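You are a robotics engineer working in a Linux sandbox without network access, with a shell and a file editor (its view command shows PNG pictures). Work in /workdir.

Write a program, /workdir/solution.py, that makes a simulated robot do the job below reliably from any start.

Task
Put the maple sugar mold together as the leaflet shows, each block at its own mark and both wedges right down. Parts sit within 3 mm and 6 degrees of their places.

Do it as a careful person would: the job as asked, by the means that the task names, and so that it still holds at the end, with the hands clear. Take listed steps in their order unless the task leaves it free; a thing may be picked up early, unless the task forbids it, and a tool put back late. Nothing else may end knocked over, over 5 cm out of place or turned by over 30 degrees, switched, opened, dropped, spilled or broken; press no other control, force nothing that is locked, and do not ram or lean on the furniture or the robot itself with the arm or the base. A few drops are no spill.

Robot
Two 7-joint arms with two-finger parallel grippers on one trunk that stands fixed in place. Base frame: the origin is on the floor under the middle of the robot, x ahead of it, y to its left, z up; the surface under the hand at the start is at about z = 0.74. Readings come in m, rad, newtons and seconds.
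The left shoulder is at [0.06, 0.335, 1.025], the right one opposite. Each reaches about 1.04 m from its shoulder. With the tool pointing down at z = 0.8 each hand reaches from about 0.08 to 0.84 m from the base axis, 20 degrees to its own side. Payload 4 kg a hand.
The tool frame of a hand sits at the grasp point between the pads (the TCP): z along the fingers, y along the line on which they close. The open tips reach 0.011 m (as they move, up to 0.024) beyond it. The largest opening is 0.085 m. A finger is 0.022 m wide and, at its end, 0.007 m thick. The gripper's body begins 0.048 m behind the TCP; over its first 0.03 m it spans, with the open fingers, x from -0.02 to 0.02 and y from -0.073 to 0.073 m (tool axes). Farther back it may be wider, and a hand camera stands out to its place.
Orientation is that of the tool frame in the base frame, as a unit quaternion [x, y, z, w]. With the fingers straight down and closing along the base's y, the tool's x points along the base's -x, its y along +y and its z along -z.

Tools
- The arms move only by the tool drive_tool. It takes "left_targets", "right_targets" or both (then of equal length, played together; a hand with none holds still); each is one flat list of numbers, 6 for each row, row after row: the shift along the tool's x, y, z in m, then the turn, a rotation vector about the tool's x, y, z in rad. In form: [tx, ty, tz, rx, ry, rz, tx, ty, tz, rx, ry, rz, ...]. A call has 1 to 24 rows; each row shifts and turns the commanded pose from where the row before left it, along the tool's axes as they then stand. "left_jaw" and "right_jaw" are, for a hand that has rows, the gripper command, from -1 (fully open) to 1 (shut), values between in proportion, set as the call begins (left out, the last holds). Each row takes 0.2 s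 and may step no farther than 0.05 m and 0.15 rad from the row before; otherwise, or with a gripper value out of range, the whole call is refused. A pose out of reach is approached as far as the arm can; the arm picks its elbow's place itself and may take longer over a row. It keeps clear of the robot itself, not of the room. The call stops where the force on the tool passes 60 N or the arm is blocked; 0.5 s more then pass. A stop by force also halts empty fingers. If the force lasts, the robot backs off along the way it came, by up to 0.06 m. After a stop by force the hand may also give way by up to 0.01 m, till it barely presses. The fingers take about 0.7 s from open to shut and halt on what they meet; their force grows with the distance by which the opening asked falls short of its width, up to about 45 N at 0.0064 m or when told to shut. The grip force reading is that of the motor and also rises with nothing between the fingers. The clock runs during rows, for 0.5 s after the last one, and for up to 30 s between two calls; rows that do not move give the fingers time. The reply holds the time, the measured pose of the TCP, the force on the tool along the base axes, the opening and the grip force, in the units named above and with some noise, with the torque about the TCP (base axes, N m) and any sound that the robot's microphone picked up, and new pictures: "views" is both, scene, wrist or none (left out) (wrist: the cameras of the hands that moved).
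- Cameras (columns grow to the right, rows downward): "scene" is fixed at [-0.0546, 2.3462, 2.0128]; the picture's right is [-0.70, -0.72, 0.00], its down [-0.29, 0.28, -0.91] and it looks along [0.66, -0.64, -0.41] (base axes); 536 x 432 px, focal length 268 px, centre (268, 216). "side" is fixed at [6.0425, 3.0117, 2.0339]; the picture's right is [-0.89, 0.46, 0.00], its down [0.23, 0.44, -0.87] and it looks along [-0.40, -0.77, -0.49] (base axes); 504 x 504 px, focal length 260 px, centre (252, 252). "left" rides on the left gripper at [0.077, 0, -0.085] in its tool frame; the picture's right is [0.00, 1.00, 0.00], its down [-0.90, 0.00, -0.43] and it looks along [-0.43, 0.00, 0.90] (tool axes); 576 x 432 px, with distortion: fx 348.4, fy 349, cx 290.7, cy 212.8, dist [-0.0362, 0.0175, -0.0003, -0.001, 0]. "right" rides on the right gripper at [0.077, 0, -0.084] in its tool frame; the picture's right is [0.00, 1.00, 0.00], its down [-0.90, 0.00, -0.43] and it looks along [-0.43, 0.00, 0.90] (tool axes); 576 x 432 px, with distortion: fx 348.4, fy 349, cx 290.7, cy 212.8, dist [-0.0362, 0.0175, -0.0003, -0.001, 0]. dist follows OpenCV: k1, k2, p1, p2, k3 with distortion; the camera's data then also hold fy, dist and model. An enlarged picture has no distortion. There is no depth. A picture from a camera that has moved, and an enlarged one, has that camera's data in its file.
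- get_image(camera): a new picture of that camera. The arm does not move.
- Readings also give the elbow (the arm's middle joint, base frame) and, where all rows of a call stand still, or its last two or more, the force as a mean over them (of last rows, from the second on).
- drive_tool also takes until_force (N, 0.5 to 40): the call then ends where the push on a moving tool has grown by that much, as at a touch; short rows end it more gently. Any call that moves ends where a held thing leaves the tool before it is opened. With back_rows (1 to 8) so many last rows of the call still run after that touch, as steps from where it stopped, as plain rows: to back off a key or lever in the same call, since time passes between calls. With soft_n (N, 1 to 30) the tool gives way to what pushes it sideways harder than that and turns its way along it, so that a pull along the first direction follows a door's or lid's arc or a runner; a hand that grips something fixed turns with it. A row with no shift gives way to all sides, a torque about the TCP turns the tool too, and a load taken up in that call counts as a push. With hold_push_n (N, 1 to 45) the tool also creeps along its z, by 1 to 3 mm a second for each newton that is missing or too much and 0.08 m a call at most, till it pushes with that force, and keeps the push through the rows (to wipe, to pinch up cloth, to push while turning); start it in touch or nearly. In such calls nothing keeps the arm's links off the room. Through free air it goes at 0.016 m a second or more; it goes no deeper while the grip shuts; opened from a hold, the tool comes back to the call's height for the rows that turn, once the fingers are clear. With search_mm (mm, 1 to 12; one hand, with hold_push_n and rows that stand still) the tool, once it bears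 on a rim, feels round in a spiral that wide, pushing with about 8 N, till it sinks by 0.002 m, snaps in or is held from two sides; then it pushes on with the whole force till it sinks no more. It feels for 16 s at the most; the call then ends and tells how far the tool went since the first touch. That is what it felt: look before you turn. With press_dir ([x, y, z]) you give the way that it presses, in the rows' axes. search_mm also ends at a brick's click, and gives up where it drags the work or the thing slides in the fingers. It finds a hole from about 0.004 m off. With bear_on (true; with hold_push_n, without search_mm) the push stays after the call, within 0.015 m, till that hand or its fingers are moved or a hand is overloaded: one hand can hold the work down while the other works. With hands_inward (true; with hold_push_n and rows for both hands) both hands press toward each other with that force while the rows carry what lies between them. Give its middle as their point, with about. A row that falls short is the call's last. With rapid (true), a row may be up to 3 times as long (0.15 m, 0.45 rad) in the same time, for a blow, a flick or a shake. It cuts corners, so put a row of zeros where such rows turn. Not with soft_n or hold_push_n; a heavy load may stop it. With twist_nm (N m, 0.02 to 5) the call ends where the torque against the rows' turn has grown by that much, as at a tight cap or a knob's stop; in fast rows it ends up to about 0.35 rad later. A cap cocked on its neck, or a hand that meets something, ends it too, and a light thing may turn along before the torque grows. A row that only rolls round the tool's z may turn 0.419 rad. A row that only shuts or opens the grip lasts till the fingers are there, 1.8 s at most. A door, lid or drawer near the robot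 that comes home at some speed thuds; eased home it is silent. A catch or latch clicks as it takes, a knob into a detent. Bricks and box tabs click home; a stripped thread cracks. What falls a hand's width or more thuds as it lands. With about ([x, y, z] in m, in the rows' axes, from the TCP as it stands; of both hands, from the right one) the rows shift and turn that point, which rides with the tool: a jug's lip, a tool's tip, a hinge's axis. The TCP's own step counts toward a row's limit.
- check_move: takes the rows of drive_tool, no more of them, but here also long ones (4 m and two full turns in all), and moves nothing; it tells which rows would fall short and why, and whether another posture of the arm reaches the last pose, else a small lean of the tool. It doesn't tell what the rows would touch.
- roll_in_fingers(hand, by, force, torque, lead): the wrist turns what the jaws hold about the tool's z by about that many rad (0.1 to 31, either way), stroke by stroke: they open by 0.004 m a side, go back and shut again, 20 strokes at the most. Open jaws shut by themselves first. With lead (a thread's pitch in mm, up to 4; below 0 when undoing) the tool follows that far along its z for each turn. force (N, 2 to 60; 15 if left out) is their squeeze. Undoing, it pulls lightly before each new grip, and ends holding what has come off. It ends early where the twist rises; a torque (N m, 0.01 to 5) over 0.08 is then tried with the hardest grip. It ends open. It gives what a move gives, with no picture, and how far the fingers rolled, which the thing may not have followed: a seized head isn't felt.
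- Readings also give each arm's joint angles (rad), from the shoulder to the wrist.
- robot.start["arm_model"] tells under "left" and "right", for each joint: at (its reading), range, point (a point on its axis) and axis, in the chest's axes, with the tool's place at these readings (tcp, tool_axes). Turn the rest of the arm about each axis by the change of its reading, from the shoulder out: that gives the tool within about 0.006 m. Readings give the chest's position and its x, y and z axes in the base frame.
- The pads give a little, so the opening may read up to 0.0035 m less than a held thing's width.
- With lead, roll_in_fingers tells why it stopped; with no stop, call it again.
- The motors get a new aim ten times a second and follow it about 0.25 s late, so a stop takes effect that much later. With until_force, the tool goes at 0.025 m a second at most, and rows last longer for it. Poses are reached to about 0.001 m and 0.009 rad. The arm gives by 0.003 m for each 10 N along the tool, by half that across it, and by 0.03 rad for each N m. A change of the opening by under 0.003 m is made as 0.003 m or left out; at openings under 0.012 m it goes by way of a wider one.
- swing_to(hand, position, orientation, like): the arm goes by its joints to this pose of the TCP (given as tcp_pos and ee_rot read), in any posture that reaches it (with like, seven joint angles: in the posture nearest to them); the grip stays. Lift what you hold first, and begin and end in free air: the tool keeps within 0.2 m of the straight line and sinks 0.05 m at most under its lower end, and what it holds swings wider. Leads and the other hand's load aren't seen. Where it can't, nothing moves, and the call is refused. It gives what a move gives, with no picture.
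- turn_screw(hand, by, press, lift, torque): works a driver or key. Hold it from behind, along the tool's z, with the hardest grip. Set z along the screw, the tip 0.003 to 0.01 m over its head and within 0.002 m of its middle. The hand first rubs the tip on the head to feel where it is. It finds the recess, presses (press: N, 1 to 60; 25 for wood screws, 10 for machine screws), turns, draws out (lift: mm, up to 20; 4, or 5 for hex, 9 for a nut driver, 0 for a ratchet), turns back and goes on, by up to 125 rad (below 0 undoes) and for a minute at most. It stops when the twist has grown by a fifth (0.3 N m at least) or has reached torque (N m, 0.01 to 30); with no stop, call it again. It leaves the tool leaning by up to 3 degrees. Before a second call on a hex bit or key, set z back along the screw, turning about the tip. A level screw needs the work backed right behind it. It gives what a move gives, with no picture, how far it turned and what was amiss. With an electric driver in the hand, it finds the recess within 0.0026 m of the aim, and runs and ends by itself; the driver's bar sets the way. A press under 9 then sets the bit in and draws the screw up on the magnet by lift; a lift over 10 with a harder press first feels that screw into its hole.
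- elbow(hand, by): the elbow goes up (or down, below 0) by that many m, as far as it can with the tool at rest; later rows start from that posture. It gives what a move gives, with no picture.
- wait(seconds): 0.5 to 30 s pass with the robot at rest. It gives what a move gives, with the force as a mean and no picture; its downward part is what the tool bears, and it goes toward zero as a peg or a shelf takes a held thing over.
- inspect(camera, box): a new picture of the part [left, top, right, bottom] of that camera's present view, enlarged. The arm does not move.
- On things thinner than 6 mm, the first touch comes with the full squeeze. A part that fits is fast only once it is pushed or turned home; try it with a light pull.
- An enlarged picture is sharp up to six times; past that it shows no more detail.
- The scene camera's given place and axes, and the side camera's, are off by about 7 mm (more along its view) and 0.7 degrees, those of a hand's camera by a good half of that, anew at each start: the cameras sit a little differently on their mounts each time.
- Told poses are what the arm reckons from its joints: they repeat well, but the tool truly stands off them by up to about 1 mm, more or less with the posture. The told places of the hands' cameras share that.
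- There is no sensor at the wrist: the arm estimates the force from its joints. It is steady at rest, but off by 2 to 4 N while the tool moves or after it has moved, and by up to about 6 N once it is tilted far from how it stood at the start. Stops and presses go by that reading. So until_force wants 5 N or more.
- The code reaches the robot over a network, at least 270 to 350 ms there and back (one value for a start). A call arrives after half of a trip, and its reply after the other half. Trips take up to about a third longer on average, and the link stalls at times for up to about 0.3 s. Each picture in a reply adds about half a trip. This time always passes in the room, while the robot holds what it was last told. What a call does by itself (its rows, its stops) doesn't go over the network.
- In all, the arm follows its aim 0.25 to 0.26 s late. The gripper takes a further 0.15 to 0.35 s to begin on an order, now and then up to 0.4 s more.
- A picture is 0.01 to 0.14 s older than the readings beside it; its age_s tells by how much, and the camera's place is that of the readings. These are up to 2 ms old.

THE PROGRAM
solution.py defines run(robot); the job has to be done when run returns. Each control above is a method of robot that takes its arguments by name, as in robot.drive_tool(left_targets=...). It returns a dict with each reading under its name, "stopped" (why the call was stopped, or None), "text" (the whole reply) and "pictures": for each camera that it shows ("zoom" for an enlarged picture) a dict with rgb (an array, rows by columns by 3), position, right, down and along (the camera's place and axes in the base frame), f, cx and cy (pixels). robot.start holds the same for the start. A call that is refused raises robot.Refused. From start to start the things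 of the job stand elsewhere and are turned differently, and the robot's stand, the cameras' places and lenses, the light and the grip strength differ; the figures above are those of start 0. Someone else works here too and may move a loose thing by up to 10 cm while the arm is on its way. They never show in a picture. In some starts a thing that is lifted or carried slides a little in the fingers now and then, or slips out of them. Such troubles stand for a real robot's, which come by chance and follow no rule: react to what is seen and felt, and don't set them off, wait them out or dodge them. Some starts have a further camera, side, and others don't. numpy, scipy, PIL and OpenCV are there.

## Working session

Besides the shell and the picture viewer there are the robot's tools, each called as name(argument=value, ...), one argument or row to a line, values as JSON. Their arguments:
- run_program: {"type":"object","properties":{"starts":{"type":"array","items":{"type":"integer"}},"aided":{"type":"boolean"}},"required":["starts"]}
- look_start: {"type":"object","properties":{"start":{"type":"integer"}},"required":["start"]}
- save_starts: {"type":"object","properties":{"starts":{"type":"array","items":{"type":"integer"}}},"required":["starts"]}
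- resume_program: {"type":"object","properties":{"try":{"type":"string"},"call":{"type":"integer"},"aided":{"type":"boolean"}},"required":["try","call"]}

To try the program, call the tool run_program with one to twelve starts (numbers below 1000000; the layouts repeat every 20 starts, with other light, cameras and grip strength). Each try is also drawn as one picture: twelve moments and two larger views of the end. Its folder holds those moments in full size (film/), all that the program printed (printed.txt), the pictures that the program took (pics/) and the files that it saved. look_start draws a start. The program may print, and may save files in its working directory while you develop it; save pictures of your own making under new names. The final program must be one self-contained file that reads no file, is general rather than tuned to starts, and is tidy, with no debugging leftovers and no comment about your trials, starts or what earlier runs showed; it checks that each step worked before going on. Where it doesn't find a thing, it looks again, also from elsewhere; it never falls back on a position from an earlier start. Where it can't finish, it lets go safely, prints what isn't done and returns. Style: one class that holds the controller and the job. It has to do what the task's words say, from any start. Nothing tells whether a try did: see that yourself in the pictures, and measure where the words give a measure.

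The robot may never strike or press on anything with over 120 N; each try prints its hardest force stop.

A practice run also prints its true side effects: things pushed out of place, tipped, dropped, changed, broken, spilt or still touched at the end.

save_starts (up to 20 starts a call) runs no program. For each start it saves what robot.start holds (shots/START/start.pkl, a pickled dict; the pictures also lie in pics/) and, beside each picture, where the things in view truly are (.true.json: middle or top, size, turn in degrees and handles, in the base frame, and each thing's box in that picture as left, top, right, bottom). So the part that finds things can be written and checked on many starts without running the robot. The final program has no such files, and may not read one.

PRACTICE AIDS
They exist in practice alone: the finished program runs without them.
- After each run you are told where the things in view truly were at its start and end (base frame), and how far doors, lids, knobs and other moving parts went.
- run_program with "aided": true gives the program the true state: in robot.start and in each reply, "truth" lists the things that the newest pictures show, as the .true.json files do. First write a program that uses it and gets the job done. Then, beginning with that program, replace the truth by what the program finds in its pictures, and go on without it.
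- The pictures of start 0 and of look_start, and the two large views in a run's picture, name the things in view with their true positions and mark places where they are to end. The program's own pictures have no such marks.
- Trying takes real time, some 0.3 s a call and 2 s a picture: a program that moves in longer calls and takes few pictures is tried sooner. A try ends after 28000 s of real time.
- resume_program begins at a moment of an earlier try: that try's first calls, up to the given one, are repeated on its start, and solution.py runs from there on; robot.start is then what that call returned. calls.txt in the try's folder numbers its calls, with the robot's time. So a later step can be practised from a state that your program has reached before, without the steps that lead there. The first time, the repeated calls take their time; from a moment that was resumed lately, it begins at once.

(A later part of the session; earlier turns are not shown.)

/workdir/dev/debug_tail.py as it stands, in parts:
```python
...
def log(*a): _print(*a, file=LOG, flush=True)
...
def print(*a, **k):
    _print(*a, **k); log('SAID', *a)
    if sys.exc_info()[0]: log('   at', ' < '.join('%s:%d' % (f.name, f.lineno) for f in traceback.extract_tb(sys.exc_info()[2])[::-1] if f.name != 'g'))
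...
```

```bash
cd /workdir && cat dev/lg.sh; dev/lg.sh 28 118 | grep -v '^  pic' | cut -c1-190 | head -150; cat /tmp/refind_new.txt
```

```text
#!/bin/sh
f=$(ls -d /workdir/runs/$(printf %03d $1)_start$2)/log.txt
sed -e 's/stopped in row \([0-9]*\) ([a-z]* hand): the force on the tool changed by as much.*/TOUCH\1/' -e 's/; the commanded pose.*//' -e 's/stopped in row [0-9]* ([a-z]* hand)://' -e 's/ gap / g/' -e 's/  */ /g' -e 's/\[ /[/g' $f | cut -c1-230
CHECKPOINT 509
RECOVER
 drive t832 l 18 err [-0.7 0.6 1.5 -0.16 0.03 -0.1 ] F [0.3 -0.6 -0.2] g22.0 q [-1.1 0.2 -1. 1.8 0.2 1.2 2. ] est 2.2 el [0.08 0.4 1.44] 
 drive t839 r 24 err [-0.51 -0.25 -0.14 -0.22 0.3 -0.23] F [-0.7 -1.6 2. ] g85.3 q [-0.4 0.3 -0.6 1.8 0.2 1.1 -1.4] est -1.3 el [0.18 -0.38 1.43] 
 drive t841 r 6 err [-0.12 -0.06 -0.39 -0.07 0.38 -0.43] F [0.2 -1.3 1.7] g85.3 
 pic 105 right
 drive t848 r 24 err [0.25 -0.3 0.14 0.09 -0.03 -0.21] F [0.5 0.3 0.9] g85.3 q [-0.6 0.6 -1.3 1.8 0.6 1.1 0.3] est 1.0 el [0.24 -0.47 1.38] 
 drive t852 r 16 err [0.26 0.09 -0. 0.09 0.22 0.12] F [-0.1 -1.4 0. ] g85.3 q [-0.3 1.1 -1.6 1.3 0.8 1.8 2. ] est 2.8 el [0.4 -0.46 1.23] 
 pic 106 right
 drive t858 r 11 err [-0.02 0.38 0.21 -0.05 0.1 -0.35] F [0.7 -1.7 0.1] g85.3 q [-0.3 0.7 -1.4 1.7 0.8 1.4 1. ] est 1.7 el [0.32 -0.41 1.34] 
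 pic 107 right
 check ree-end yoke 0.53 972 [-0.4 -0.6 0.3] [1.8 -0.1 0.7]
STOCK 4s missing {} lost False table 0.7400
CHECKPOINT 525
 drive t867 r 10 err [-0.3 -0.5 0.4 -0.06 0.32 -0.21] F [0.4 -1.8 -0.5] g85.3 q [-1.3 0.7 -1.8 1.8 0.7 1.5 1.3] est 2.2 el [0.12 -0.6 1.34] 
CHOOSE wedge left ['tree-end wedge'] cost 0.08 tip [0.58 1.5 45.11] dir [-0.02 0. -1. ] w 22 [32.] lean [1.] of 4 0.3s
 drive t872 l 18 err [0.75 0.89 -0.86 0.06 -0.16 0.25] F [-0.6 -0.4 1. ] g22.0 q [0.7 1.1 -0.9 0.8 0.7 1.5 1.9] est 2.2 el [0.36 0.11 1.22] 
 pic 108 left
 see wedge 0.70 155 n11 [0.61 -0.21 -0.62 -0.98 -0.13 0.14]
 see base 0.71 1521 n2 [0.38 0.05 -0.4 0.02 -0.49 0.1 ] yoke 0.56 188
 offset [-0.53 -1.23 56.24] [0.48 -0.64 56.62]
 drive t876 l 1 err [1.09 0.35 -0.05 0.1 -0. 0.17] F [0.9 -0.6 -0.4] g22.0 
 pic 109 left
 see wedge 0.75 155 n11 [-0.02 0.19 -0.15 0.19 0.14 0.08]
 see base 0.71 1490 n2 [0.54 0.17 -0.39 0.01 0. -0.11] yoke 0.59 178
 offset [0.77 0.09 46.24] [1.17 0.43 46.41]
 drive t880 l 1 err [0.54 0.7 -0.49 0.27 0.15 0.06] F [0.8 -1.8 -0.7] g22.0 
 drive t885 l 24 err [1.92 0.28 3.3 0.27 0.15 0.06] F [0.9 -1.3 6.2] g22.0 uf8 
 drive t888 l 10 err [3.35 0.91 5.31 -0.18 -0.44 0.17] F [2.3 -0.3 7.9] g22.0 uf8 
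 pic 110 left
 see wedge 0.74 155 n11 [0.57 -0.04 -0.13 -0.05 -0.46 0.13]
SAID Setback: the tree-end yoke is out of its seat.
 at see_mold:1364 < sight:1650 < reached:1660 < insert:1676 < set_in:1689 < deliver:1610 < advance:1810 < build:1834
CHECKPOINT 540
RECOVER
 drive t896 l 18 err [-0.5 0. -2.9 0.12 0.64 -0.2 ] F [0.1 -2.2 -0.4] g22.0 q [-1.1 0.2 -1. 1.8 0.2 1.2 2. ] est 2.2 el [0.09 0.4 1.44] 
 drive t902 r 24 err [-0.34 -0.05 0.32 0.14 0.04 -0.23] F [-0.5 -0.8 0.2] g85.3 q [-0.5 0.4 -0.8 1.8 0.2 1.1 -1.5] est -1.3 el [0.18 -0.4 1.42] 
 drive t904 r 6 err [-0.45 0.47 0.01 0.07 0.19 -0.05] F [-1.1 -1.8 1.2] g85.3 
 pic 111 right
 drive t912 r 24 err [0.98 -0.64 0.38 0.16 -0.23 -0.1 ] F [-0.5 -1.3 0.6] g85.3 q [-0.7 0.7 -1.4 1.8 0.7 1.2 0.2] est 1.0 el [0.26 -0.5 1.35] 
 drive t916 r 16 err [0.35 0.04 0.8 0.07 0.11 -0.19] F [0.1 -0.4 -0.3] g85.3 q [-0.3 1.1 -1.6 1.3 0.8 1.8 2. ] est 2.8 el [0.4 -0.45 1.23] 
 pic 112 right
 drive t921 r 11 err [0.64 -0.49 0.11 -0. -0.05 -0.18] F [-0.7 -1.1 0.7] g85.3 q [-0.3 0.7 -1.4 1.7 0.8 1.4 1. ] est 1.7 el [0.33 -0.41 1.34] 
 pic 113 right
 check ree-end yoke 0.49 971 [-2. -0.1 -1.2] [-1. 0.2 -0.8]
 STRAY tree-end yoke
STOCK 8s missing {} lost False table 0.7400
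 + yoke [414.48 -189.44 798.14] [93. 24. 0.] 
CHECKPOINT 556
PUT_DOWN
 drive t934 r 10 err [-0.6 -0.6 0. 0.25 -0.03 -0.31] F [0.7 -0.3 -0.3] g85.3 q [-1.3 0.7 -1.8 1.8 0.7 1.5 1.3] est 2.2 el [0.12 -0.6 1.34] 
CHOOSE wedge left [] cost 1.94 tip [-1.15 -0.67 46. ] dir [0.04 0. -1. ] w 22 [34.] lean [2.] of 171 0.2s
 drive t940 l 24 err [-1.71 -0.75 -5.07 0.27 -0.04 -0.17] F [-0.8 -0.1 -0.1] g22.0 q [0.8 0.8 0.1 1.2 -0.1 1.1 -1.9] est -1.9 el [0.29 0.12 1.31] 
 drive t942 l 5 err [-1.73 -0.39 -5.31 0.24 0.17 -0.24] F [1.9 -0.1 0.3] g22.0 
 drive t945 l 8 err [0.17 -0.19 6.69 0.23 0.17 0.24] F [0. -1.9 0.3] g22.0 uf7 TOUCH8
 drive t946 l 1 err [0.1 0.4 -0.1 -0.25 0.06 -0. ] F [0.5 -0.5 -0.1] g33.6 
 drive t948 l 5 err [-1.02 0.5 -0.16 -0.15 -0.18 -0. ] F [0.6 -1.3 0.5] g33.6 
CHECKPOINT 565
RECOVER
 drive t954 l 24 err [0.13 1.03 -1.47 -0.35 -0.27 -0.04] F [0.3 -1.6 -1. ] g33.6 q [-0.5 0.2 -0.5 1.9 0.1 1.1 1.3] est 1.4 el [0.12 0.37 1.44] 
 drive t956 l 5 err [0.3 1.7 -1.9 -0.28 -0.19 -0.1 ] F [1.5 -1.4 1.7] g33.6 
 drive t962 r 24 err [-0.06 -0.08 -0.57 -0.2 0.24 -0.26] F [-1.1 -0.6 -0.2] g85.3 q [-0.3 0.5 -0.7 1.6 0.3 1.2 -1.6] est -1.3 el [0.25 -0.39 1.4 ] 
 drive t964 r 6 err [0.63 -0.34 -0.49 -0.17 0.3 0.1 ] F [0.1 -0.5 0.5] g85.3 
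 pic 114 right
 drive t972 r 24 err [0.53 -1.22 0.06 0.01 -0.06 -0.25] F [-1.6 0.1 0.6] g85.3 q [-0.4 0.8 -1.3 1.5 0.7 1.2 0.3] est 1.0 el [0.33 -0.46 1.32] 
 drive t976 r 16 err [0.66 -0.35 -0.1 -0.01 0.11 0.12] F [0.6 -1.4 -0.1] g85.3 q [-0.1 1.1 -1.4 0.9 0.8 1.9 2.2] est 2.8 el [0.43 -0.38 1.22] 
 pic 115 right
 drive t981 r 11 err [0.3 -0.73 0.21 0.11 -0.35 -0.21] F [0.8 -1.8 2.1] g85.3 q [-0.1 0.8 -1.2 1.4 0.8 1.4 1.2] est 1.7 el [0.36 -0.37 1.32] 
 pic 116 right
STOCK 13s missing {} lost False table 0.7400
 + wedge [556.12 -236.89 753. ] [-172. 6. 100.] 
CHECKPOINT 582
CHOOSE yoke right ['tree-end yoke'] cost 2.57 tip [0. 6. 36.5] dir [0. -0. -1.] w 22 [30. 32.] lean [24. 0.] of 800 1.6s
 drive t1004 r 21 err [0.54 -0.43 -0.16 0.07 -0.1 0.05] F [0.9 -3. 1. ] g30.4 q [0.4 0.6 -0.5 1.7 0.6 1.3 -1.1] est -0.9 el [0.29 -0.24 1.37] 
 pic 117 right
 see yoke 0.91 301 n3 [-0.95 -0.05 -1.9 -0.43 -0.34 0.28]
 drive t1007 r 4 err [0.77 0.4 -0.29 -0.09 0.36 -0.14] F [-0.8 -2.6 0.6] g30.4 
 pic 118 right
 see yoke 0.93 301 n1 [0.13 0.42 0.49 -0.07 0.03 -0. ]
 drive t1010 r 1 err [0.6 0.07 0.77 -0. -0.28 -0.24] F [-0.2 -3.2 1.6] g30.4 
 drive t1013 r 8 err [0.1 -0.45 -0.71 -0. -0.28 -0.24] F [1.1 -3.2 1.1] g30.4 uf9 
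 drive t1014 r 1 err [0.18 -0.06 -0.27 -0. -0.23 -0.19] F [1.1 -3.1 0.9] g22.0 
 drive t1016 r 6 err [-0.06 0.35 -0.01 -0. -0.18 -0.15] F [0.2 -1.5 -0.6] g22.0 
 pic 119 right
 see yoke 0.87 280 n1 [0.03 1.16 0.05 0.34 -0.22 -0.18]
CHECKPOINT 597
CHOOSE yoke right ['tree-end yoke'] cost 0.21 tip [-0.81 5.75 35.55] dir [-0.01 -0. -1. ] w 22 [32.] lean [1.] of 1 0.0s
 drive t1021 r 6 err [0.25 0.16 -0.07 0.15 0.13 0.04] F [-0.2 -0.2 0.7] g22.0 
 pic 120 right
 see yoke 0.88 279 n1 [0.01 0.1 0.09 0.07 -0.06 -0.04]
 see base 0.77 1061 n3 [-0.39 1.21 -1.17 0.04 -0.28 0.09] side 0.92 145 side 0.88 175
 offset [-1.2 -0.44 44.34] [-1.03 0.06 45.7 ]
 drive t1024 r 2 err [0.03 0.34 -0.02 0.06 0.13 -0. ] F [0.3 -0.1 0. ] g22.0 
 pic 121 right
 see yoke 0.88 279 n1 [-0.01 0.02 -0.17 0.06 0.01 0. ]
 see base 0.79 1014 n3 [-0.02 -0.05 -0.14 0.02 0.04 0. ] side 0.94 141 side 0.91 155
 offset [0.13 0.66 31.61] [0.36 0.84 32.07]
 drive t1028 r 1 err [0.07 0.09 -0.14 0.11 0.1 -0.02] F [1. -1.2 -0.5] g22.0 
 drive t1033 r 24 err [-0.17 -0.23 0.35 0.11 0.1 -0.02] F [0.9 -1.3 -0.3] g22.0 uf10 
 drive t1037 r 15 err [0.16 0.01 0.36 -0. 0.09 -0.02] F [-0.8 -1.6 1.5] g22.0 uf10 
 pic 122 right
 see yoke 0.87 280 n1 [-0.02 -0.05 -0.05 -0.1 0.13 0.04]
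 see base 0.76 830 n3 [0.09 0.04 0.36 0.02 0.02 -0.03] side 0.92 178 side 0.84 75
 offset [-0.17 0.34 10.02] [0.05 0.62 10.83]
 drive t1040 r 1 err [-0.25 0.05 0.36 -0.02 0.25 0.03] F [-0.8 -1.5 1.5] g22.0 
 drive t1046 r 24 err [0.12 -0.27 0.55 -0.02 0.13 0.03] F [-1.5 0.6 1.6] g22.0 uf10 
 drive t1050 r 13 err [-0.05 -0.14 4.46 -0.01 -0.33 0.03] F [-0.5 -0.4 3. ] g22.0 uf10 TOUCH13
 pic 123 right
 see yoke 0.86 280 n1 [0.11 -0.01 0.04 -0.02 -0.16 0.03]
 see base 0.76 754 n3 [0.2 -0.27 0.55 -0.04 0.08 -0.12] side 0.94 128 side 0.86 42
 offset [0.23 -0.18 -0.94] [0.39 0.15 0. ]
 drive t1053 r 1 err [0.2 0.1 0. 0. 0. 0. ] F [-0.2 -0.2 2.5] g31.6 
 drive t1055 r 5 err [-0.01 -0.57 0.6 0.23 0.23 -0.11] F [0.5 -1.7 0.7] g31.6 
 pic 124 right
 see base 0.83 1282 n3 [-0.34 -0.18 -0.21 -0.02 -0.08 0.09] side 0.91 189 side 0.93 244
 check ree-end yoke 0.91 301 [-0. -0.3 -1. ] [0.2 0.1 -0.1]
SEATED tree-end yoke
CHECKPOINT 619
 drive t1062 r 16 err [1.1 -0.7 0.7 -0.19 0.13 0.26] F [-1.3 -1.5 1.5] g31.6 q [-1.3 0.5 -1.6 1.8 0.5 1.4 1.6] est 2.2 el [0.1 -0.53 1.39] 
CHOOSE wedge left ['tree-end wedge'] cost 1.33 tip [0. -0. 46.5] dir [0. -0. -1.] w 22 [44. 32.] lean [0. 0.] of 2194 0.3s
 drive t1067 l 16 err [-0.18 -0.52 -0.94 -0.38 -0.09 -0.18] F [-0.1 -1.3 -1.1] g43.5 q [-0. 0.8 -0.2 1.1 0.1 1.2 -0.1] est -0.1 el [0.37 0.34 1.31] 
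 pic 125 left
 see wedge 0.95 112 n2 [0.46 -0.21 0.49 0.09 -0.15 -0.29]
 drive t1071 l 4 err [0.09 -0.28 -0.62 -0.47 0.07 -0.01] F [1.2 -0.1 0.3] g43.5 
 pic 126 left
 see wedge 0.93 110 n1 [-0.26 0.12 -0.97 0.05 0.02 -0.06]
 drive t1074 l 1 err [0.21 -0.4 -0.25 0.05 -0.07 0.05] F [1.2 -0.2 0.1] g43.5 
 drive t1076 l 8 err [-0.01 -0.6 -0.05 0.05 0.04 0.05] F [-0.3 -0.3 0.6] g43.5 uf9 
 drive t1078 l 1 err [0.29 -0.68 0.36 0.04 -0.08 0.04] F [-0.2 -0.5 0.6] g22.0 
 drive t1080 l 5 err [0.03 -0.64 0.49 0.03 -0.06 0.03] F [0.3 -0.7 0. ] g22.0 
 pic 127 left
 see wedge 0.92 142 n1 [-0.82 0.22 -1.56 0.4 -0.22 0.25]
CHECKPOINT 636
CHOOSE wedge left ['tree-end wedge'] cost 0.00 tip [-0.09 1.33 48.41] dir [0.01 -0. -1. ] w 22 [32.] lean [0.] of 4 0.0s
 drive t1088 l 24 err [-1.24 -0.03 -0.18 -0.13 0.13 -0.11] F [1.3 -1.2 1.1] g22.0 q [0.6 1. -0.8 0.8 0.7 1.5 1.9] est 2.2 el [0.35 0.12 1.24] 
 drive t1089 l 1 err [-1.24 0.47 0.52 -0.24 0.13 -0.11] F [0.6 -0.8 0.8] g22.0 
 pic 128 left
 see wedge 0.82 157 n1 [-1.27 -0.06 1.07 -0.33 0.68 -0.15]
 see base 0.81 1453 n2 [0.66 -0.82 0.16 0.01 0.05 -0.05] yoke 0.92 186
 offset [1.12 3.43 59.3 ] [1.66 4.24 59.66]
 drive t1093 l 2 err [-0.82 0.29 0.7 -0.11 0.19 -0.17] F [1.1 -1. -1.1] g22.0 
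 pic 129 left
 see wedge 0.80 156 n11 [0.5 -0.51 -0.12 -1.58 -0.48 -0.14]
 see base 0.80 1284 n2 [0.08 0.03 0.21 -0.01 -0.02 0. ] yoke 0.90 180
 offset [-0.46 1.25 46.04] [1.3 1.56 46.74]
 drive t1096 l 1 err [-0.83 0.35 -0.17 -0.19 0.09 -0.22] F [1.6 -2.2 -1.3] g22.0 
 drive t1102 l 24 err [-0.16 0.54 0.82 -0.19 -0.02 -0.23] F [0.5 -1. 1.1] g22.0 uf8 
 drive t1105 l 10 err [-0.03 0.87 0.33 -0.19 0.09 -0.22] F [1.4 -0.9 -0.8] g22.0 uf8 
 pic 130 left
 see wedge 0.80 138 n1 [-0.02 -0.21 -0.18 -0.2 0.17 -0.24]
25 100 69 [] tree 396 -388 747 tilt 6s
25 100 136 [] tree 404 -356 747 tilt 1 7s
25 100 160 [] tree 417 -291 747 tilt 6s
25 100 267 [] 2s
25 100 268 [] side 597 226 760 tilt 15s
25 100 407 [] divider 559 -126 769 tilt 7s
25 100 474 [] divider 514 -245 754 tilt 12s
25 101 85 [] tree 492 -163 760 tilt 32 27s
25 101 820 [] divider 573 -79 788 tilt S 6s
25 103 153 [] tree 454 -358 749 tilt 2 4s
25 103 245 [] side 441 -72 780 tilt S 2s
25 103 284 [] side 543 115 773 tilt 6s
25 103 318 [] side 520 78 759 tilt 5 15s
25 103 384 [] side 450 103 756 tilt 3 15s
25 103 491 [] side 417 11 792 tilt 18 30s
25 105 68 [] star 556 -305 759 tilt 6s
25 105 430 [] yoke 729 231 762 tilt 13 14s
25 105 467 [] yoke 615 127 751 tilt 1 14s
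25 105 482 [] 4s
25 105 498 [] 3s
25 106 307 [] divider 586 -116 771 tilt 4s
25 106 340 [] divider 595 36 819 tilt 44 26s
25 106 358 ['divider'] 31s
25 106 532 [] divider 618 58 815 tilt 46 37s
25 107 193 [] side 514 154 762 tilt 4 17s
25 107 254 [] side 587 127 755 tilt 7 17s
25 107 357 [] side 436 150 795 tilt 15 29s
27 108 55 [] 4s
27 108 395 [] yoke 653 116 761 tilt 7s
27 109 146 ['leaflet'] heart 525 -132 748 tilt 7s
27 109 403 ['leaflet'] yoke 723 389 763 tilt 1 12s
27 109 501 [] leaflet 954 -30 877 tilt 1 yoke 638 14 797 tilt 15 9s
27 109 540 [] yoke 645 15 797 tilt 17 8s
27 111 231 [] side 555 315 760 tilt 14s
27 111 367 [] divider 601 -150 779 tilt 5s
27 111 466 [] yoke 635 142 762 tilt 11s
27 111 499 [] yoke 717 456 761 tilt 11s
27 111 629 [] 3s
27 112 154 [] star 575 -81 750 tilt 6s
27 112 372 [] divider 615 33 788 tilt S 7s
27 113 369 [] yoke 601 114 769 tilt 6 5s
27 114 371 [] yoke 697 259 772 tilt 4s
27 114 408 [] yoke 671 36 797 tilt 50 27s
27 114 498 [] 3s
27 114 521 [] yoke 413 291 751 tilt 10s
27 114 697 [] yoke 431 45 798 tilt 42 25s
27 114 814 [] yoke 433 572 802 tilt 38 14s
27 118 375 [] yoke 604 315 773 tilt 4s
27 118 508 [] yoke 419 -180 805 tilt 18 7s
```

```bash
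cd /workdir && dev/lg.sh 28 118 | grep -v '^ pic' | cut -c1-150 | sed -n '135,260p' | grep -E 'offset|SAID|check|SEATED|STOCK|PRESS|uf|\+ |STRAY'; echo; grep -h '   check' runs/02[1578]_start*/log.txt | awk '{for(i=1;i<=NF;i++) if($i ~ /^[01]\.[0-9][0-9]$/){print $i, $(i+1), $2,$3; break}}' | sort -n | head -40
```

```text
PRESS_HOME
 drive t1134 l 20 err [0.78 -0.18 6.09 -0.11 -0.23 -0.05] F [-0.1 0.6 9.2] g0.0 uf15 
 check ee-end wedge 0.92 98 [0.1 -0.5 0.1] [0.2 -0.4 0.2]
SEATED tree-end wedge
 drive t1164 r 8 err [-0.33 -0. -0.25 -0.22 0.18 0.16] F [1.8 -3.8 1.6] g43.5 uf9 
 offset [0.25 -2.99 56.9 ] [0.41 -0.7 57.5 ]
 offset [-0.22 -0.91 46.28] [-0.1 0.64 46.67]
 drive t1194 r 24 err [0.9 0.03 0.21 -0.03 0.27 0.07] F [1.1 -1. 2. ] g22.0 uf8 
 drive t1197 r 10 err [0.64 0.05 -0.38 -0.13 0.27 0.02] F [0.1 -0.8 3.1] g22.0 uf8 
 offset [0.31 -0.49 34.98] [0.48 0.36 35.21]
 drive t1206 r 24 err [0.11 0.12 -0.28 -0.06 -0.04 -0.05] F [-0.5 -1.2 2. ] g22.0 uf8 
 drive t1209 r 12 err [0.54 -0.16 -1.17 -0.16 -0.05 -0.1 ] F [0.2 -0.6 4.1] g22.0 uf8 
 offset [0.13 -0.95 21.32] [0.37 -0.5 21.48]
PRESS_HOME
 drive t1232 l 20 err [0.19 -0.18 6.62 -0.08 -0.1 -0. ] F [-0.5 0.2 12.8] g0.0 uf15 
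 check ar-end wedge 0.99 98 [0.4 -0.6 2.1] [0.5 -0.4 2.2]
SAID Setback: the star-end wedge does not sit right.
 at check_seat:1719 < press_home:1710 < advance:1814 < build:1834
SEATED star-end wedge
 check in-edge side 0.85 996 [-0.3 -0.6 -0. ] [-0.3 -0. 0.3]
 check ed-edge side 0.82 932 [-0.4 -0.2 -0.5] [-0.4 0.2 -0.4]
 check ter the tree 0.95 372 [0.1 -0.3 0.1] [0.5 -0.2 0.1]
 check ter the star 0.87 389 [-0.3 0.2 0. ] [-0. 0.4 0.2]
 check er the heart 0.93 442 [-0.4 0.1 0.3] [0.3 0.3 0.3]
 check tree block 0.90 251 [0.4 -0.6 -0.6] [0.6 -0.4 -0.4]
 check heart block 0.81 304 [-0.1 -0.5 -1.4] [-0. -0.4 -1.2]
 check star block 0.79 451 [-0.4 -0.3 -0.6] [-0.2 -0.1 -0.6]
 check ee-end wedge 0.94 130 [-0.4 -0.3 0.8] [-0.2 -0.1 0.9]
 check tar-end yoke 0.87 964 [-1. 0. -0.1] [-0.7 0.3 0.6]
 check ree-end yoke 0.84 547 [-0.3 0.2 -0.3] [0.3 0.4 0.3]
 check ar-end wedge 0.97 322 [0.4 0.3 0.7] [0.5 0.5 0.8]
STOCK 4s missing {} lost False table 0.7400
 + wedge [451.35 47.14 803.44] [92. 0. 1.] star-end wedge
 check in-edge side 0.83 916 [-0.2 -0.4 -1. ] [-0.2 -0.1 -0.7]
 check ed-edge side 0.81 1020 [-0.5 -0.3 -0.8] [-0.4 -0.1 -0.1]
 check ter the tree 0.91 403 [-0.1 -0.1 0.1] [0.2 -0.1 0.2]
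 check ter the star 0.92 373 [-0.3 -0.1 0.2] [0.1 0.1 0.3]
 check er the heart 0.92 378 [-0.7 -0.1 0.1] [0. 0.2 0.3]
 check tree block 0.84 392 [0.6 -0.4 -1. ] [0.6 -0.3 -0.8]
 check heart block 0.72 401 [-0.1 -0.1 -0.5] [-0.1 -0. -0.4]
 check star block 0.82 416 [0.1 -0.3 -0.6] [0.1 -0.2 -0.6]
 check ee-end wedge 0.87 298 [-0.7 -0.2 0.2] [-0.5 -0.2 0.3]
 check tar-end yoke 0.85 935 [-0.8 0.2 -0.2] [-0.5 0.2 0. ]
 check ree-end yoke 0.78 989 [-0.2 -0.2 -0.1] [0.5 -0. 0.1]
 check ar-end wedge 0.82 245 [0.4 0.1 0.4] [0.4 0.2 0.4]
STOCK 4s missing {} lost False table 0.7400
SAID The mold is put together.
SAID seated 12 t 1302.9 cpu 51 rail 0.30 edge 0.55

0.00 0 ar-end wedge
0.00 0 ed-edge side
0.00 0 ed-edge side
0.00 0 ed-edge side
0.00 0 ed-edge side
0.00 0 ed-edge side
0.00 0 er the
0.00 0 er the
0.00 0 er the
0.00 0 er the
0.00 0 er the
0.00 0 er the
0.00 0 er the
0.00 0 er the
0.00 0 er the
0.00 0 er the
0.00 0 er the
0.00 0 er the
0.00 0 er the
0.00 0 er the
0.00 0 er the
0.00 0 er the
0.00 0 er the
0.00 0 er the
0.00 0 heart block
0.00 0 heart block
0.00 0 heart block
0.00 0 heart block
0.00 0 heart block
0.00 0 heart block
0.00 0 heart block
0.00 0 heart block
0.00 0 heart block
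0.00 0 heart block
0.00 0 heart block
0.00 0 heart block
0.00 0 heart block
0.00 0 heart block
0.00 0 heart block
0.00 0 heart block
```

```bash
cd /workdir && python - <<'E'
import glob,re
rows=[]
for d in sorted(glob.glob('runs/02[0-8]_start*')):
    try: L=open(d+'/log.txt').read().split('\n')
    except: continue
    for i,l in enumerate(L):
        m=re.match(r'   check (.{1,12}) (True |False |None )?([01]\.\d\d) (\d+) (.*)',l)
        if m and int(m[4])>150 and float(m[3])<0.72: rows.append((float(m[3]),int(m[4]),m[1],d[5:],i,m[5]))
rows.sort()
print(len(rows))
for r in rows:
    print(*r)
E
```

```text
226
0.28 420 star block 027_start114 1261 [-54.3 -52.5   1.5] [48.  49.7  1.8]
0.29 474 star block 027_start114 1130 [-53.4 -53.6  -0.9] [49.2 48.9 -0.4]
0.29 562 star block 027_start114 1293 [-44.3 -53.9  -1.9] [58.1 48.4 -1.1]
0.31 492 tree block 025_start103 530 [-53.2 -48.9  -2.8] [49.2 53.6 -2.4]
0.32 407 star block 027_start114 1214 [-51.7 -52.5   1.9] [50.2 49.5  2. ]
0.33 393 star block 027_start114 1179 [-48.2 -48.2  -0.8] [54.3 54.3 -0.5]
0.33 468 star block 027_start114 1014 [-51.9 -52.8   0.9] [50.4 49.4  1. ]
0.33 958 ree-end yoke 027_start118 611 [ -22.5 -129.1   -2.5] [ 22.3 123.4  -1.4]
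0.34 446 star block 027_start114 1096 [-54.  -51.8   3.9] [48.5 50.8  4.1]
0.34 957 ree-end yoke 027_start118 637 [ -22.6 -129.3   -2.7] [ 22.4 123.2  -1.7]
0.34 964 ree-end yoke 027_start118 905 [ -22.1 -131.1   -1.4] [ 22.2 121.1  -0.9]
0.34 1014 ree-end yoke 027_start118 832 [ -22.  -129.3    7.7] [ 22.8 123.3   8.9]
0.34 1016 ree-end yoke 027_start118 748 [ -22.1 -129.     7.5] [ 22.8 123.6   8.8]
0.34 1088 ree-end yoke 027_start118 794 [ -24.2 -133.5    2.2] [ 21.8 119.9   5.5]
0.35 1016 ree-end yoke 027_start118 854 [ -22.  -128.     7.4] [ 22.8 124.5   8.6]
0.35 1018 ree-end yoke 027_start118 770 [ -22.3 -128.8    9.5] [ 22.6 123.8  10.9]
0.36 419 tree block 021_start35 622 [-52.6 -50.6   4.5] [49.6 51.5  4.7]
0.36 437 star block 027_start114 760 [-47.5 -53.    0.2] [54.8 49.3  0.4]
0.36 943 ree-end yoke 027_start118 988 [ -22.3 -132.4   -2.2] [ 22.2 120.3  -0.4]
0.36 1033 ree-end yoke 027_start118 662 [ -24.  -133.6   -3.3] [ 21.5 119.7  -0.1]
0.37 485 star block 027_start114 897 [-47.5 -53.    0.6] [54.7 49.1  1.1]
0.38 401 tree block 021_start36 599 [-54.7 -52.3   4.6] [47.1 49.4  5.2]
0.38 491 tree block 021_start33 636 [-55.1 -52.3   1.7] [47.2 50.   2. ]
0.38 1219 ree-end yoke 027_start118 1104 [ -22.1 -125.5    4. ] [ 22.6 126.6   4.2]
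0.39 321 tree block 027_start109 791 [-52.3 -51.3   5.2] [49.8 50.8  5.3]
0.39 471 star block 027_start114 979 [-47.5 -52.7   0.4] [54.9 49.6  0.8]
0.39 480 star block 027_start114 785 [-47.4 -52.8  -0.6] [54.9 49.4 -0.3]
0.39 949 ree-end yoke 027_start118 880 [ -22.3 -133.1   -3.2] [ 22.  120.   -0.1]
0.39 1217 ree-end yoke 027_start118 1046 [ -25.  -126.1    2.7] [ 22.9 126.5   2.8]
0.4 323 tree block 021_start34 622 [-53.6 -49.5   2. ] [48.7 52.8  2.4]
0.4 329 tree block 021_start42 663 [-54.5 -50.7   3.5] [48.3 52.2  4.5]
0.4 356 star block 021_start36 601 [-53.1 -53.6   0.9] [49.2 48.7  1.5]
0.4 479 star block 027_start114 817 [-48.1 -53.6  -2.2] [54.2 48.7 -1.9]
0.4 482 tree block 027_start115 639 [-54.9 -50.8   1.8] [47.5 51.5  2.3]
0.4 524 tree block 025_start107 814 [-54.5 -52.9   0.4] [47.8 49.6  0.7]
0.4 1210 ree-end yoke 027_start118 1024 [ -24.4 -125.8    3.8] [ 22.6 126.8   4. ]
0.4 1217 ree-end yoke 027_start118 964 [ -24.6 -125.4    3.6] [ 22.9 127.2   3.9]
0.41 505 star block 027_start114 930 [-48.1 -54.1  -1. ] [54.5 48.5 -0.3]
0.41 1223 ree-end yoke 027_start118 942 [ -24.9 -125.8    3.3] [ 23.  126.9   3.7]
0.42 237 tree block 027_start109 142 [-55.  -48.8  -0.5] [47.1 52.9  0.6]
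0.42 254 heart block 026_start105 219 [-49.7 -50.1   2.5] [52.4 52.1  2.8]
0.42 264 heart block 025_start107 144 [-46.8 -54.2   0.3] [56.1 48.2  2.4]
0.42 397 star block 026_start105 221 [-53.8 -50.3   2.4] [48.4 52.   2.9]
0.43 242 star block 027_start111 97 [-48.2 -53.   -4.3] [53.9 49.1 -4.1]
0.43 244 star block 027_start108 163 [-53.  -53.9  -2.5] [49.1 48.2 -1.9]
0.43 248 star block 025_start105 119 [-48.2 -49.7  -0.7] [54.4 53.  -0.4]
0.43 265 star block 021_start28 2449 [-54.5 -53.7   0.3] [47.5 48.4  1.2]
0.43 373 tree block 021_start38 622 [-53.9 -49.   -0.8] [48.4 53.2 -0.5]
0.43 399 star block 021_start29 855 [-53.1 -52.    3.8] [49.1 50.3  4.5]
0.43 648 ree-end yoke 027_start118 1068 [ -22.1 -124.1   -1.9] [ 30.1 129.2  -1. ]
0.43 807 star block 025_start101 1224 [-47.4 -53.5   0.9] [55.3 49.1  1.7]
0.44 232 heart block 025_start103 96 [-48.2 -53.7  -0.8] [54.  48.4 -0.3]
0.44 240 star block 025_start100 116 [-53.6 -50.7  -5.7] [48.8 51.7 -5.4]
0.44 246 star block 027_start109 95 [-53.6 -54.4  -2. ] [48.7 47.8 -1.3]
0.44 395 star block 027_start109 792 [-52.4 -53.5   0.6] [49.7 48.5  0.8]
0.44 463 tree block 025_start106 868 [-54.6 -53.9  -0.5] [47.6 48.3 -0.4]
0.44 486 tree block 021_start39 613 [-54.7 -49.2   0.1] [47.5 53.1  0.3]
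0.45 228 heart block 027_start113 141 [-49.5 -52.7  -2.7] [52.  48.4 -1.8]
0.45 229 heart block 021_start38 95 [-47.7 -53.5  -1.5] [54.3 48.5 -0.8]
0.45 230 heart block 027_start118 96 [-49.1 -54.7  -2.3] [53.2 47.7 -1.9]
0.45 242 star block 025_start101 634 [-48.6 -51.1  -4.7] [54.6 52.2 -4.4]
0.45 244 star block 021_start33 145 [-50.3 -54.3  -2.8] [52.1 48.1 -2.5]
0.45 244 star block 021_start35 140 [-51.5 -47.8  -4.5] [50.9 54.3 -3.8]
0.45 248 star block 025_start103 141 [-47.2 -53.4  -0.7] [54.9 48.5  1.2]
0.45 332 tree block 025_start100 863 [-54.3 -50.9   3.6] [48.2 51.7  4.3]
0.45 492 tree block 027_start113 650 [-55.1 -51.4   3.7] [47.2 50.8  4.1]
0.45 547 tree block 025_start103 950 [-54.  -48.5  -0.2] [48.1 53.5  0.3]
0.46 232 heart block 027_start115 95 [-47.7 -54.1  -0.6] [54.8 48.2  0.4]
0.46 243 tree block 021_start33 191 [-53.8 -53.7   0.1] [48.3 48.4  0.3]
0.46 243 tree block 027_start118 183 [-54.  -49.3   0.4] [48.3 52.9  0.8]
0.46 244 star block 027_start113 96 [-53.8 -50.2  -3.6] [48.7 52.3 -3.1]
0.46 245 star block 027_start114 189 [-49.7 -53.9  -3. ] [53.1 48.7 -2.1]
0.46 246 star block 021_start42 95 [-53.  -54.3  -2.3] [49.3 48.1 -1.9]
0.46 374 tree block 027_start108 683 [-55.7 -51.2   3.3] [46.7 51.2  3.8]
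0.46 436 star block 027_start108 685 [-54.7 -53.7  -0.4] [47.6 48.6  0. ]
0.46 493 tree block 027_start112 644 [-55.  -51.4   4.1] [47.3 50.8  4.4]
0.46 1872 in-edge side 025_start107 399 [-270.2  -18.3   -0.2] [269.9  18.2   0.4]
0.47 244 star block 021_start28 543 [-51.9 -53.8  -2.8] [49.5 47.5 -2.6]
0.47 244 star block 027_start115 188 [-50.  -54.4  -3.4] [52.3 47.9 -3.3]
0.47 460 star block 027_start111 896 [-47.3 -54.3  -0.5] [54.5 47.5 -0.3]
0.48 210 tree block 021_start36 131 [-53.9 -48.3  -0.1] [47.7 53.2  0.1]
0.48 211 tree block 027_start113 187 [-53.6 -49.1  -0.2] [48.6 53.2 -0. ]
0.48 243 star block 021_start38 188 [-50.2 -54.7  -3.7] [52.3 47.7 -3. ]
0.48 244 star block 021_start34 182 [-49.6 -48.   -2.8] [52.6 54.2 -2.4]
0.48 244 star block 025_start106 188 [-50.  -47.6  -3.6] [51.  53.2 -2.8]
0.48 421 tree block 027_start111 894 [-48.2 -54.8  -0.7] [54.1 47.5 -0.5]
0.49 186 heart block 021_start28 2448 [-52.6 -49.3   0.8] [49.5 52.8  1.5]
0.49 228 heart block 021_start35 94 [-50.2 -54.8  -4.5] [52.4 47.5 -3.3]
0.49 230 heart block 021_start34 95 [-49.5 -54.8  -2.4] [52.9 47.6 -2. ]
0.49 244 star block 027_start118 137 [-55.1 -55.   -5.1] [47.7 47.2 -3.2]
0.49 280 star block 025_start107 184 [-53.1 -53.4   2.5] [50.1 49.3  4.8]
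0.49 971 ree-end yoke 028_start118 44 [-2.  -0.1 -1.2] [-1.   0.2 -0.8]
0.5 209 tree block 025_start101 167 [-54.5 -48.5  -1. ] [47.8 53.7 -0.4]
0.5 229 heart block 027_start114 96 [-53.2 -48.8  -2.3] [49.  53.5 -2.1]
0.5 230 heart block 021_start28 631 [-52.2 -48.   -3.2] [50.  54.2 -2.3]
0.5 230 heart block 021_start33 100 [-53.6 -49.9  -2. ] [48.7 52.4 -1.8]
0.5 248 star block 027_start112 217 [-48.  -53.8  -0.6] [54.6 48.6  0.4]
0.5 264 heart block 021_start29 425 [-48.1 -54.1   0.3] [54.3 48.3  0.8]
0.5 315 tree block 026_start105 218 [-54.1 -51.2   4.9] [48.2 51.2  5. ]
0.5 530 star block 021_start34 624 [-47.3 -52.9   0.7] [54.9 49.3  1.5]
0.51 232 heart block 021_start36 78 [-48.1 -53.5  -0.4] [53.9 48.4 -0.1]
0.51 242 star block 021_start36 171 [-50.4 -54.5  -5.9] [52.3 47.7 -4.3]
0.51 246 star block 021_start29 385 [-52.7 -54.8  -3. ] [50.  48.1 -2.5]
0.51 434 star block 025_start100 858 [-54.2 -52.9   0.3] [47.9 49.2  0.5]
0.51 446 star block 021_start42 665 [-47.4 -52.8   0.9] [54.7 49.2  1.2]
0.52 228 heart block 027_start108 209 [-52.2 -48.4  -3. ] [49.9 53.8 -2.5]
0.52 231 heart block 027_start109 205 [-49.5 -54.4  -2.5] [52.7 47.7 -1.3]
0.52 244 star block 021_start39 135 [-53.3 -54.1  -2.1] [49.  48.2 -1.7]
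0.52 327 heart block 025_start107 815 [-49.  -53.4  -0.2] [53.1 48.7  0.2]
0.52 332 heart block 021_start39 614 [-49.1 -53.5  -0. ] [53.2 48.8  0.2]
0.52 352 tree block 021_start29 853 [-47.5 -53.8   0.4] [54.7 48.5  0.5]
0.52 392 heart block 027_start111 895 [-48.2 -54.3  -1.4] [53.5 47.5 -0.9]
0.53 228 heart block 025_start100 262 [-52.5 -48.8  -2.7] [49.8 53.5 -2.3]
0.53 230 heart block 025_start105 163 [-47.2 -53.6  -4. ] [54.2 47.2 -1.7]
0.53 230 heart block 025_start106 96 [-49.2 -54.2  -2. ] [53.2 48.2 -1.9]
0.53 329 heart block 021_start33 637 [-49.2 -53.5  -0.2] [52.8 48.5  0. ]
0.53 972 ree-end yoke 028_start118 11 [-0.4 -0.6  0.3] [ 1.8 -0.1  0.7]
0.54 228 heart block 027_start111 186 [-49.2 -54.3  -1.9] [53.  47.9 -1.7]
0.54 230 heart block 021_start39 96 [-49.1 -54.3  -2. ] [53.5 48.3 -1.6]
0.54 230 heart block 027_start112 144 [-48.9 -53.8  -1.8] [53.  48.  -1.4]
0.54 243 tree block 025_start103 224 [-53.2 -48.5   0.6] [48.7 53.4  0.9]
0.54 258 star block 025_start107 816 [-52.4 -52.9   0.7] [49.4 49.   1.2]
0.54 329 heart block 027_start113 651 [-49.9 -53.1   0.2] [52.1 48.9  0.6]
0.54 334 heart block 021_start36 600 [-48.2 -53.4  -0.3] [53.8 48.6 -0.1]
0.54 358 heart block 025_start103 948 [-50.2 -53.4   0.1] [52.4 49.3  0.2]
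0.55 243 tree block 021_start35 192 [-53.8 -49.    0.2] [48.1 52.7  0.5]
0.55 243 tree block 027_start115 144 [-53.7 -48.6   0.8] [48.5 53.4  1.4]
0.55 302 heart block 027_start108 684 [-49.3 -53.2  -0. ] [52.6 48.7  0. ]
0.55 324 heart block 025_start106 869 [-49.2 -53.6  -0.1] [53.  48.7  0.9]
0.56 230 heart block 025_start101 674 [-48.7 -53.9  -3.2] [53.9 48.1 -1. ]
0.56 243 tree block 025_start107 103 [-53.6 -53.5   0.6] [48.5 48.5  0.9]
0.56 348 star block 027_start115 641 [-54.7 -53.6   0.7] [47.5 48.6  1.3]
0.57 227 tree block 021_start28 2447 [-47.7 -48.9   0.2] [54.4 53.2  0.6]
0.57 243 tree block 021_start38 147 [-54.1 -49.4   0.5] [48.9 53.6  1. ]
0.57 391 star block 025_start103 949 [-53.7 -52.8  -0.8] [48.2 49.  -0.2]
0.57 416 ed-edge side 021_start35 241 [-269.9  -18.8    0.1] [270.7  18.9   2.8]
0.57 1293 ed-edge side 021_start29 849 [-270.8  -18.3    0.9] [269.3  18.4   1.3]
0.57 1403 ed-edge side 021_start36 594 [-270.3  -18.3    0.7] [269.7  18.    0.8]
0.57 1557 ed-edge side 026_start105 214 [-270.   -18.8    0.8] [270.3  18.7   1.9]
0.58 329 star block 021_start33 638 [-53.8 -52.9  -0.4] [48.3 49.2  0.1]
0.58 1097 ed-edge side 021_start33 631 [-269.9  -18.8   -0.7] [270.2  18.4  -0.2]
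0.59 321 heart block 021_start35 623 [-49.2 -53.4   0.6] [52.9 48.8  1.5]
0.59 326 star block 027_start113 652 [-54.5 -53.5  -0.1] [47.7 48.8 -0. ]
0.59 340 star block 025_start106 870 [-55.  -53.5   0.6] [46.9 48.3  0.9]
0.59 354 star block 021_start39 615 [-54.2 -53.2  -0.6] [48.  49.1 -0.4]
0.59 996 ed-edge side 021_start28 2442 [-269.8  -18.9    0.9] [270.3  17.6   1.6]
0.59 1132 in-edge side 021_start33 632 [-269.9  -18.2   -1. ] [270.2  18.3  -0.1]
0.59 1154 in-edge side 025_start107 810 [-269.8  -18.2   -0.3] [270.3  18.1   0.2]
0.59 1184 in-edge side 027_start115 634 [-269.7  -18.4   -0.4] [270.3  18.3  -0.3]
0.6 243 tree block 025_start106 143 [-54.  -48.6   0.2] [48.  53.4  0.4]
0.6 313 heart block 027_start115 640 [-49.3 -53.8   0.1] [52.9 48.4  0.6]
0.6 331 star block 027_start112 650 [-54.5 -53.4   1.2] [47.7 48.9  1.4]
0.6 332 heart block 027_start112 645 [-49.4 -53.5   0.5] [52.5 48.4  1.1]
0.6 380 heart block 027_start109 796 [-47.8 -54.1   0.1] [54.3 47.9  0.4]
0.6 397 heart block 021_start34 623 [-47.6 -53.9  -0.2] [54.2 47.9 -0.1]
0.6 1151 ed-edge side 021_start39 609 [-270.2  -18.6   -0.4] [269.8  18.   -0.2]
0.6 1171 in-edge side 021_start34 618 [-270.4  -18.1   -0.4] [269.7  18.6   0.1]
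0.6 1240 ed-edge side 027_start108 679 [-269.8  -17.8    0.1] [270.2  18.4   0.2]
0.6 1254 in-edge side 025_start106 865 [-270.5  -18.8    1. ] [269.5  17.5   1.1]
0.6 1261 in-edge side 021_start38 617 [-270.4  -18.8   -0.4] [269.7  18.1  -0.1]
0.61 264 heart block 021_start42 181 [-51.5 -52.3   5.3] [50.4 49.3  6.6]
0.61 381 heart block 021_start42 664 [-47.9 -53.2   0.2] [54.  48.6  0.5]
0.61 423 star block 021_start38 624 [-53.7 -54.   -0.2] [48.3 47.9  0. ]
0.61 1236 ed-edge side 025_start107 821 [-269.9  -18.4   -0.2] [270.2  18.    0.4]
0.61 1289 ed-edge side 027_start109 786 [-270.9  -18.3    0.4] [269.3  18.    2.1]
0.61 1350 in-edge side 021_start35 618 [-270.4  -18.5    0.4] [269.8  18.3   1.2]
0.62 343 star block 021_start35 624 [-54.9 -53.2   0.6] [47.7 49.4  1.2]
0.62 372 heart block 021_start38 623 [-48.6 -53.6  -0.3] [53.2 48.1 -0. ]
0.62 376 heart block 021_start29 854 [-47.5 -53.5   0.5] [54.4 48.3  0.8]
0.62 385 heart block 025_start100 857 [-48.2 -53.8   0.1] [53.9 48.3  0.3]
0.62 440 ed-edge side 027_start109 253 [-270.4  -18.8   -0.2] [270.   18.2   2.7]
0.62 1137 in-edge side 025_start100 864 [-269.7  -18.4   -0.7] [270.4  18.3  -0.4]
0.62 1158 ed-edge side 027_start113 645 [-269.8  -18.6   -0.2] [270.2  17.8   0.3]
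0.62 1248 in-edge side 027_start109 787 [-270.4  -19.1    0.2] [269.9  17.2   1.6]
0.62 1270 ed-edge side 025_start103 947 [-269.4  -18.5   -0.3] [270.8  18.2   0.5]
0.63 359 ed-edge side 025_start106 237 [-269.9  -18.5    0.4] [270.2  17.9   1.1]
0.63 398 heart block 020_start6 636 [-0.4  0.3  0.5] [-0.3  0.3  0.6]
0.63 444 ed-edge side 021_start33 240 [-270.1  -19.    -0.9] [270.2  18.3   0.8]
0.63 1139 in-edge side 027_start113 646 [-270.1  -18.3   -0.4] [270.   17.9   0.2]
0.63 1335 ed-edge side 027_start112 641 [-270.   -18.5    0.1] [270.2  18.2   1.2]
0.64 342 ed-edge side 027_start114 237 [-270.3  -18.7   -0.3] [270.   18.1   1.3]
0.64 373 star block 020_start6 637 [-1.   0.2  0.4] [-0.9  0.3  0.7]
0.64 436 ed-edge side 025_start105 257 [-269.4  -18.1    0.2] [270.6  18.3   0.5]
0.64 469 ed-edge side 021_start38 237 [-270.3  -19.4    0.2] [269.9  17.3   1.4]
0.64 522 tree block 020_start6 635 [ 0.3  0.1 -1.3] [ 0.4  0.2 -1.2]
0.64 1167 in-edge side 021_start42 658 [-269.8  -18.5   -0.1] [270.3  18.6   0.2]
0.64 1254 ed-edge side 021_start34 617 [-270.6  -18.7    0.2] [269.5  18.    0.4]
0.65 380 ed-edge side 027_start115 243 [-269.7  -18.8   -0.4] [270.5  18.5   0.8]
0.65 429 ed-edge side 021_start29 471 [-271.   -18.6    0.3] [269.   17.8   0.5]
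0.65 442 in-edge side 027_start118 282 [-268.3  -18.2   -3.1] [272.1  19.2  -0.1]
0.65 453 ed-edge side 021_start28 679 [-269.4  -19.4    0.3] [270.7  18.3   1. ]
0.65 1207 ed-edge side 021_start42 659 [-270.3  -18.7   -0.2] [269.8  17.6   0.5]
0.65 1317 in-edge side 027_start111 899 [-269.8  -18.5    0.1] [270.3  17.8   0.7]
0.66 402 ed-edge side 027_start108 255 [-269.9  -18.2    0.5] [270.5  18.2   3. ]
0.66 1228 in-edge side 027_start112 640 [-270.2  -18.3   -0.1] [270.  18.   1.]
0.67 383 ed-edge side 027_start118 232 [-271.6  -18.8    0.4] [268.5  18.    1.1]
0.67 388 in-edge side 027_start109 306 [-268.2  -19.1   -2.1] [272.   18.7  -0.9]
0.67 1080 ed-edge side 025_start100 855 [-270.   -18.6   -0.3] [270.   17.8   0.2]
0.68 375 ed-edge side 021_start36 219 [-270.1  -19.3    0.4] [270.3  18.1   2.6]
0.68 381 in-edge side 027_start115 291 [-271.8  -17.8   -0.7] [268.3  19.   -0.2]
0.68 385 in-edge side 027_start111 349 [-270.2  -18.7   -0.4] [270.2  17.7   2.1]
0.68 407 in-edge side 025_start106 285 [-269.4  -17.8   -1.5] [270.8  19.3   0.2]
0.68 956 ree-end yoke 020_start6 640 [0.2 0.7 1.3] [0.9 0.9 1.4]
0.68 1435 in-edge side 027_start113 435 [-270.9  -17.8    2. ] [269.2  18.8   2.6]
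0.69 359 ed-edge side 025_start100 348 [-270.1  -18.8   -0.1] [270.   18.1   0.6]
0.69 370 ed-edge side 027_start113 234 [-268.8  -18.9   -1.7] [271.5  17.6  -0.2]
0.69 383 in-edge side 021_start33 286 [-270.8  -18.7   -1.2] [269.4  19.8  -0.7]
0.69 394 ed-edge side 021_start34 230 [-270.3  -18.9   -0.1] [270.   18.4   1.3]
0.69 405 in-edge side 027_start114 284 [-268.5  -18.6   -2.4] [271.6  18.7  -1.2]
0.69 1046 tar-end yoke 027_start109 795 [ -22.6 -126.6   -3.9] [ 22.7 126.2  -2.1]
0.69 1216 in-edge side 021_start29 848 [-270.6  -18.3    0.7] [269.4  18.    0.9]
0.7 308 in-edge side 025_start103 607 [-269.9  -18.6   -1.7] [270.6  18.4   1.1]
0.7 363 ed-edge side 021_start42 228 [-270.2  -19.1   -0.3] [270.   17.8   0.5]
0.7 417 ed-edge side 025_start101 723 [-270.5  -19.1   -0.3] [269.9  17.6   2. ]
0.7 670 ed-edge side 027_start114 574 [-269.5  -18.8    2.9] [270.7  19.7   3.3]
0.7 933 ed-edge side 020_start6 631 [ 0.3 -0.7 -1.8] [ 0.4 -0.1 -1.2]
0.7 1105 ed-edge side 027_start115 635 [-269.7  -18.4   -0.5] [270.4  18.8   0.4]
0.7 1186 ed-edge side 021_start35 617 [-270.9  -18.4    0.6] [269.3  18.7   1.1]
0.71 338 in-edge side 021_start38 286 [-270.4  -18.6   -0.2] [269.9  18.5   1.4]
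0.71 356 in-edge side 025_start100 426 [-269.3  -19.2   -4.3] [271.3  18.3  -0.2]
0.71 385 in-edge side 021_start29 517 [-269.7  -18.1   -1.7] [270.4  18.9  -1.3]
0.71 399 in-edge side 025_start107 331 [-271.   -18.5   -0.9] [269.1  18.8  -0.2]
0.71 410 in-edge side 021_start34 278 [-268.   -18.6   -3.3] [272.3  18.9  -1.5]
0.71 431 heart block 020_start17 690 [-0.  -0.5 -0.6] [ 0.  -0.5 -0.5]
0.71 961 ed-edge side 025_start106 866 [-270.1  -18.3    0.6] [270.   17.8   1.1]
0.71 1046 ree-end yoke 027_start115 644 [ -21.8 -125.9    0.5] [ 23.4 126.4   1. ]
```

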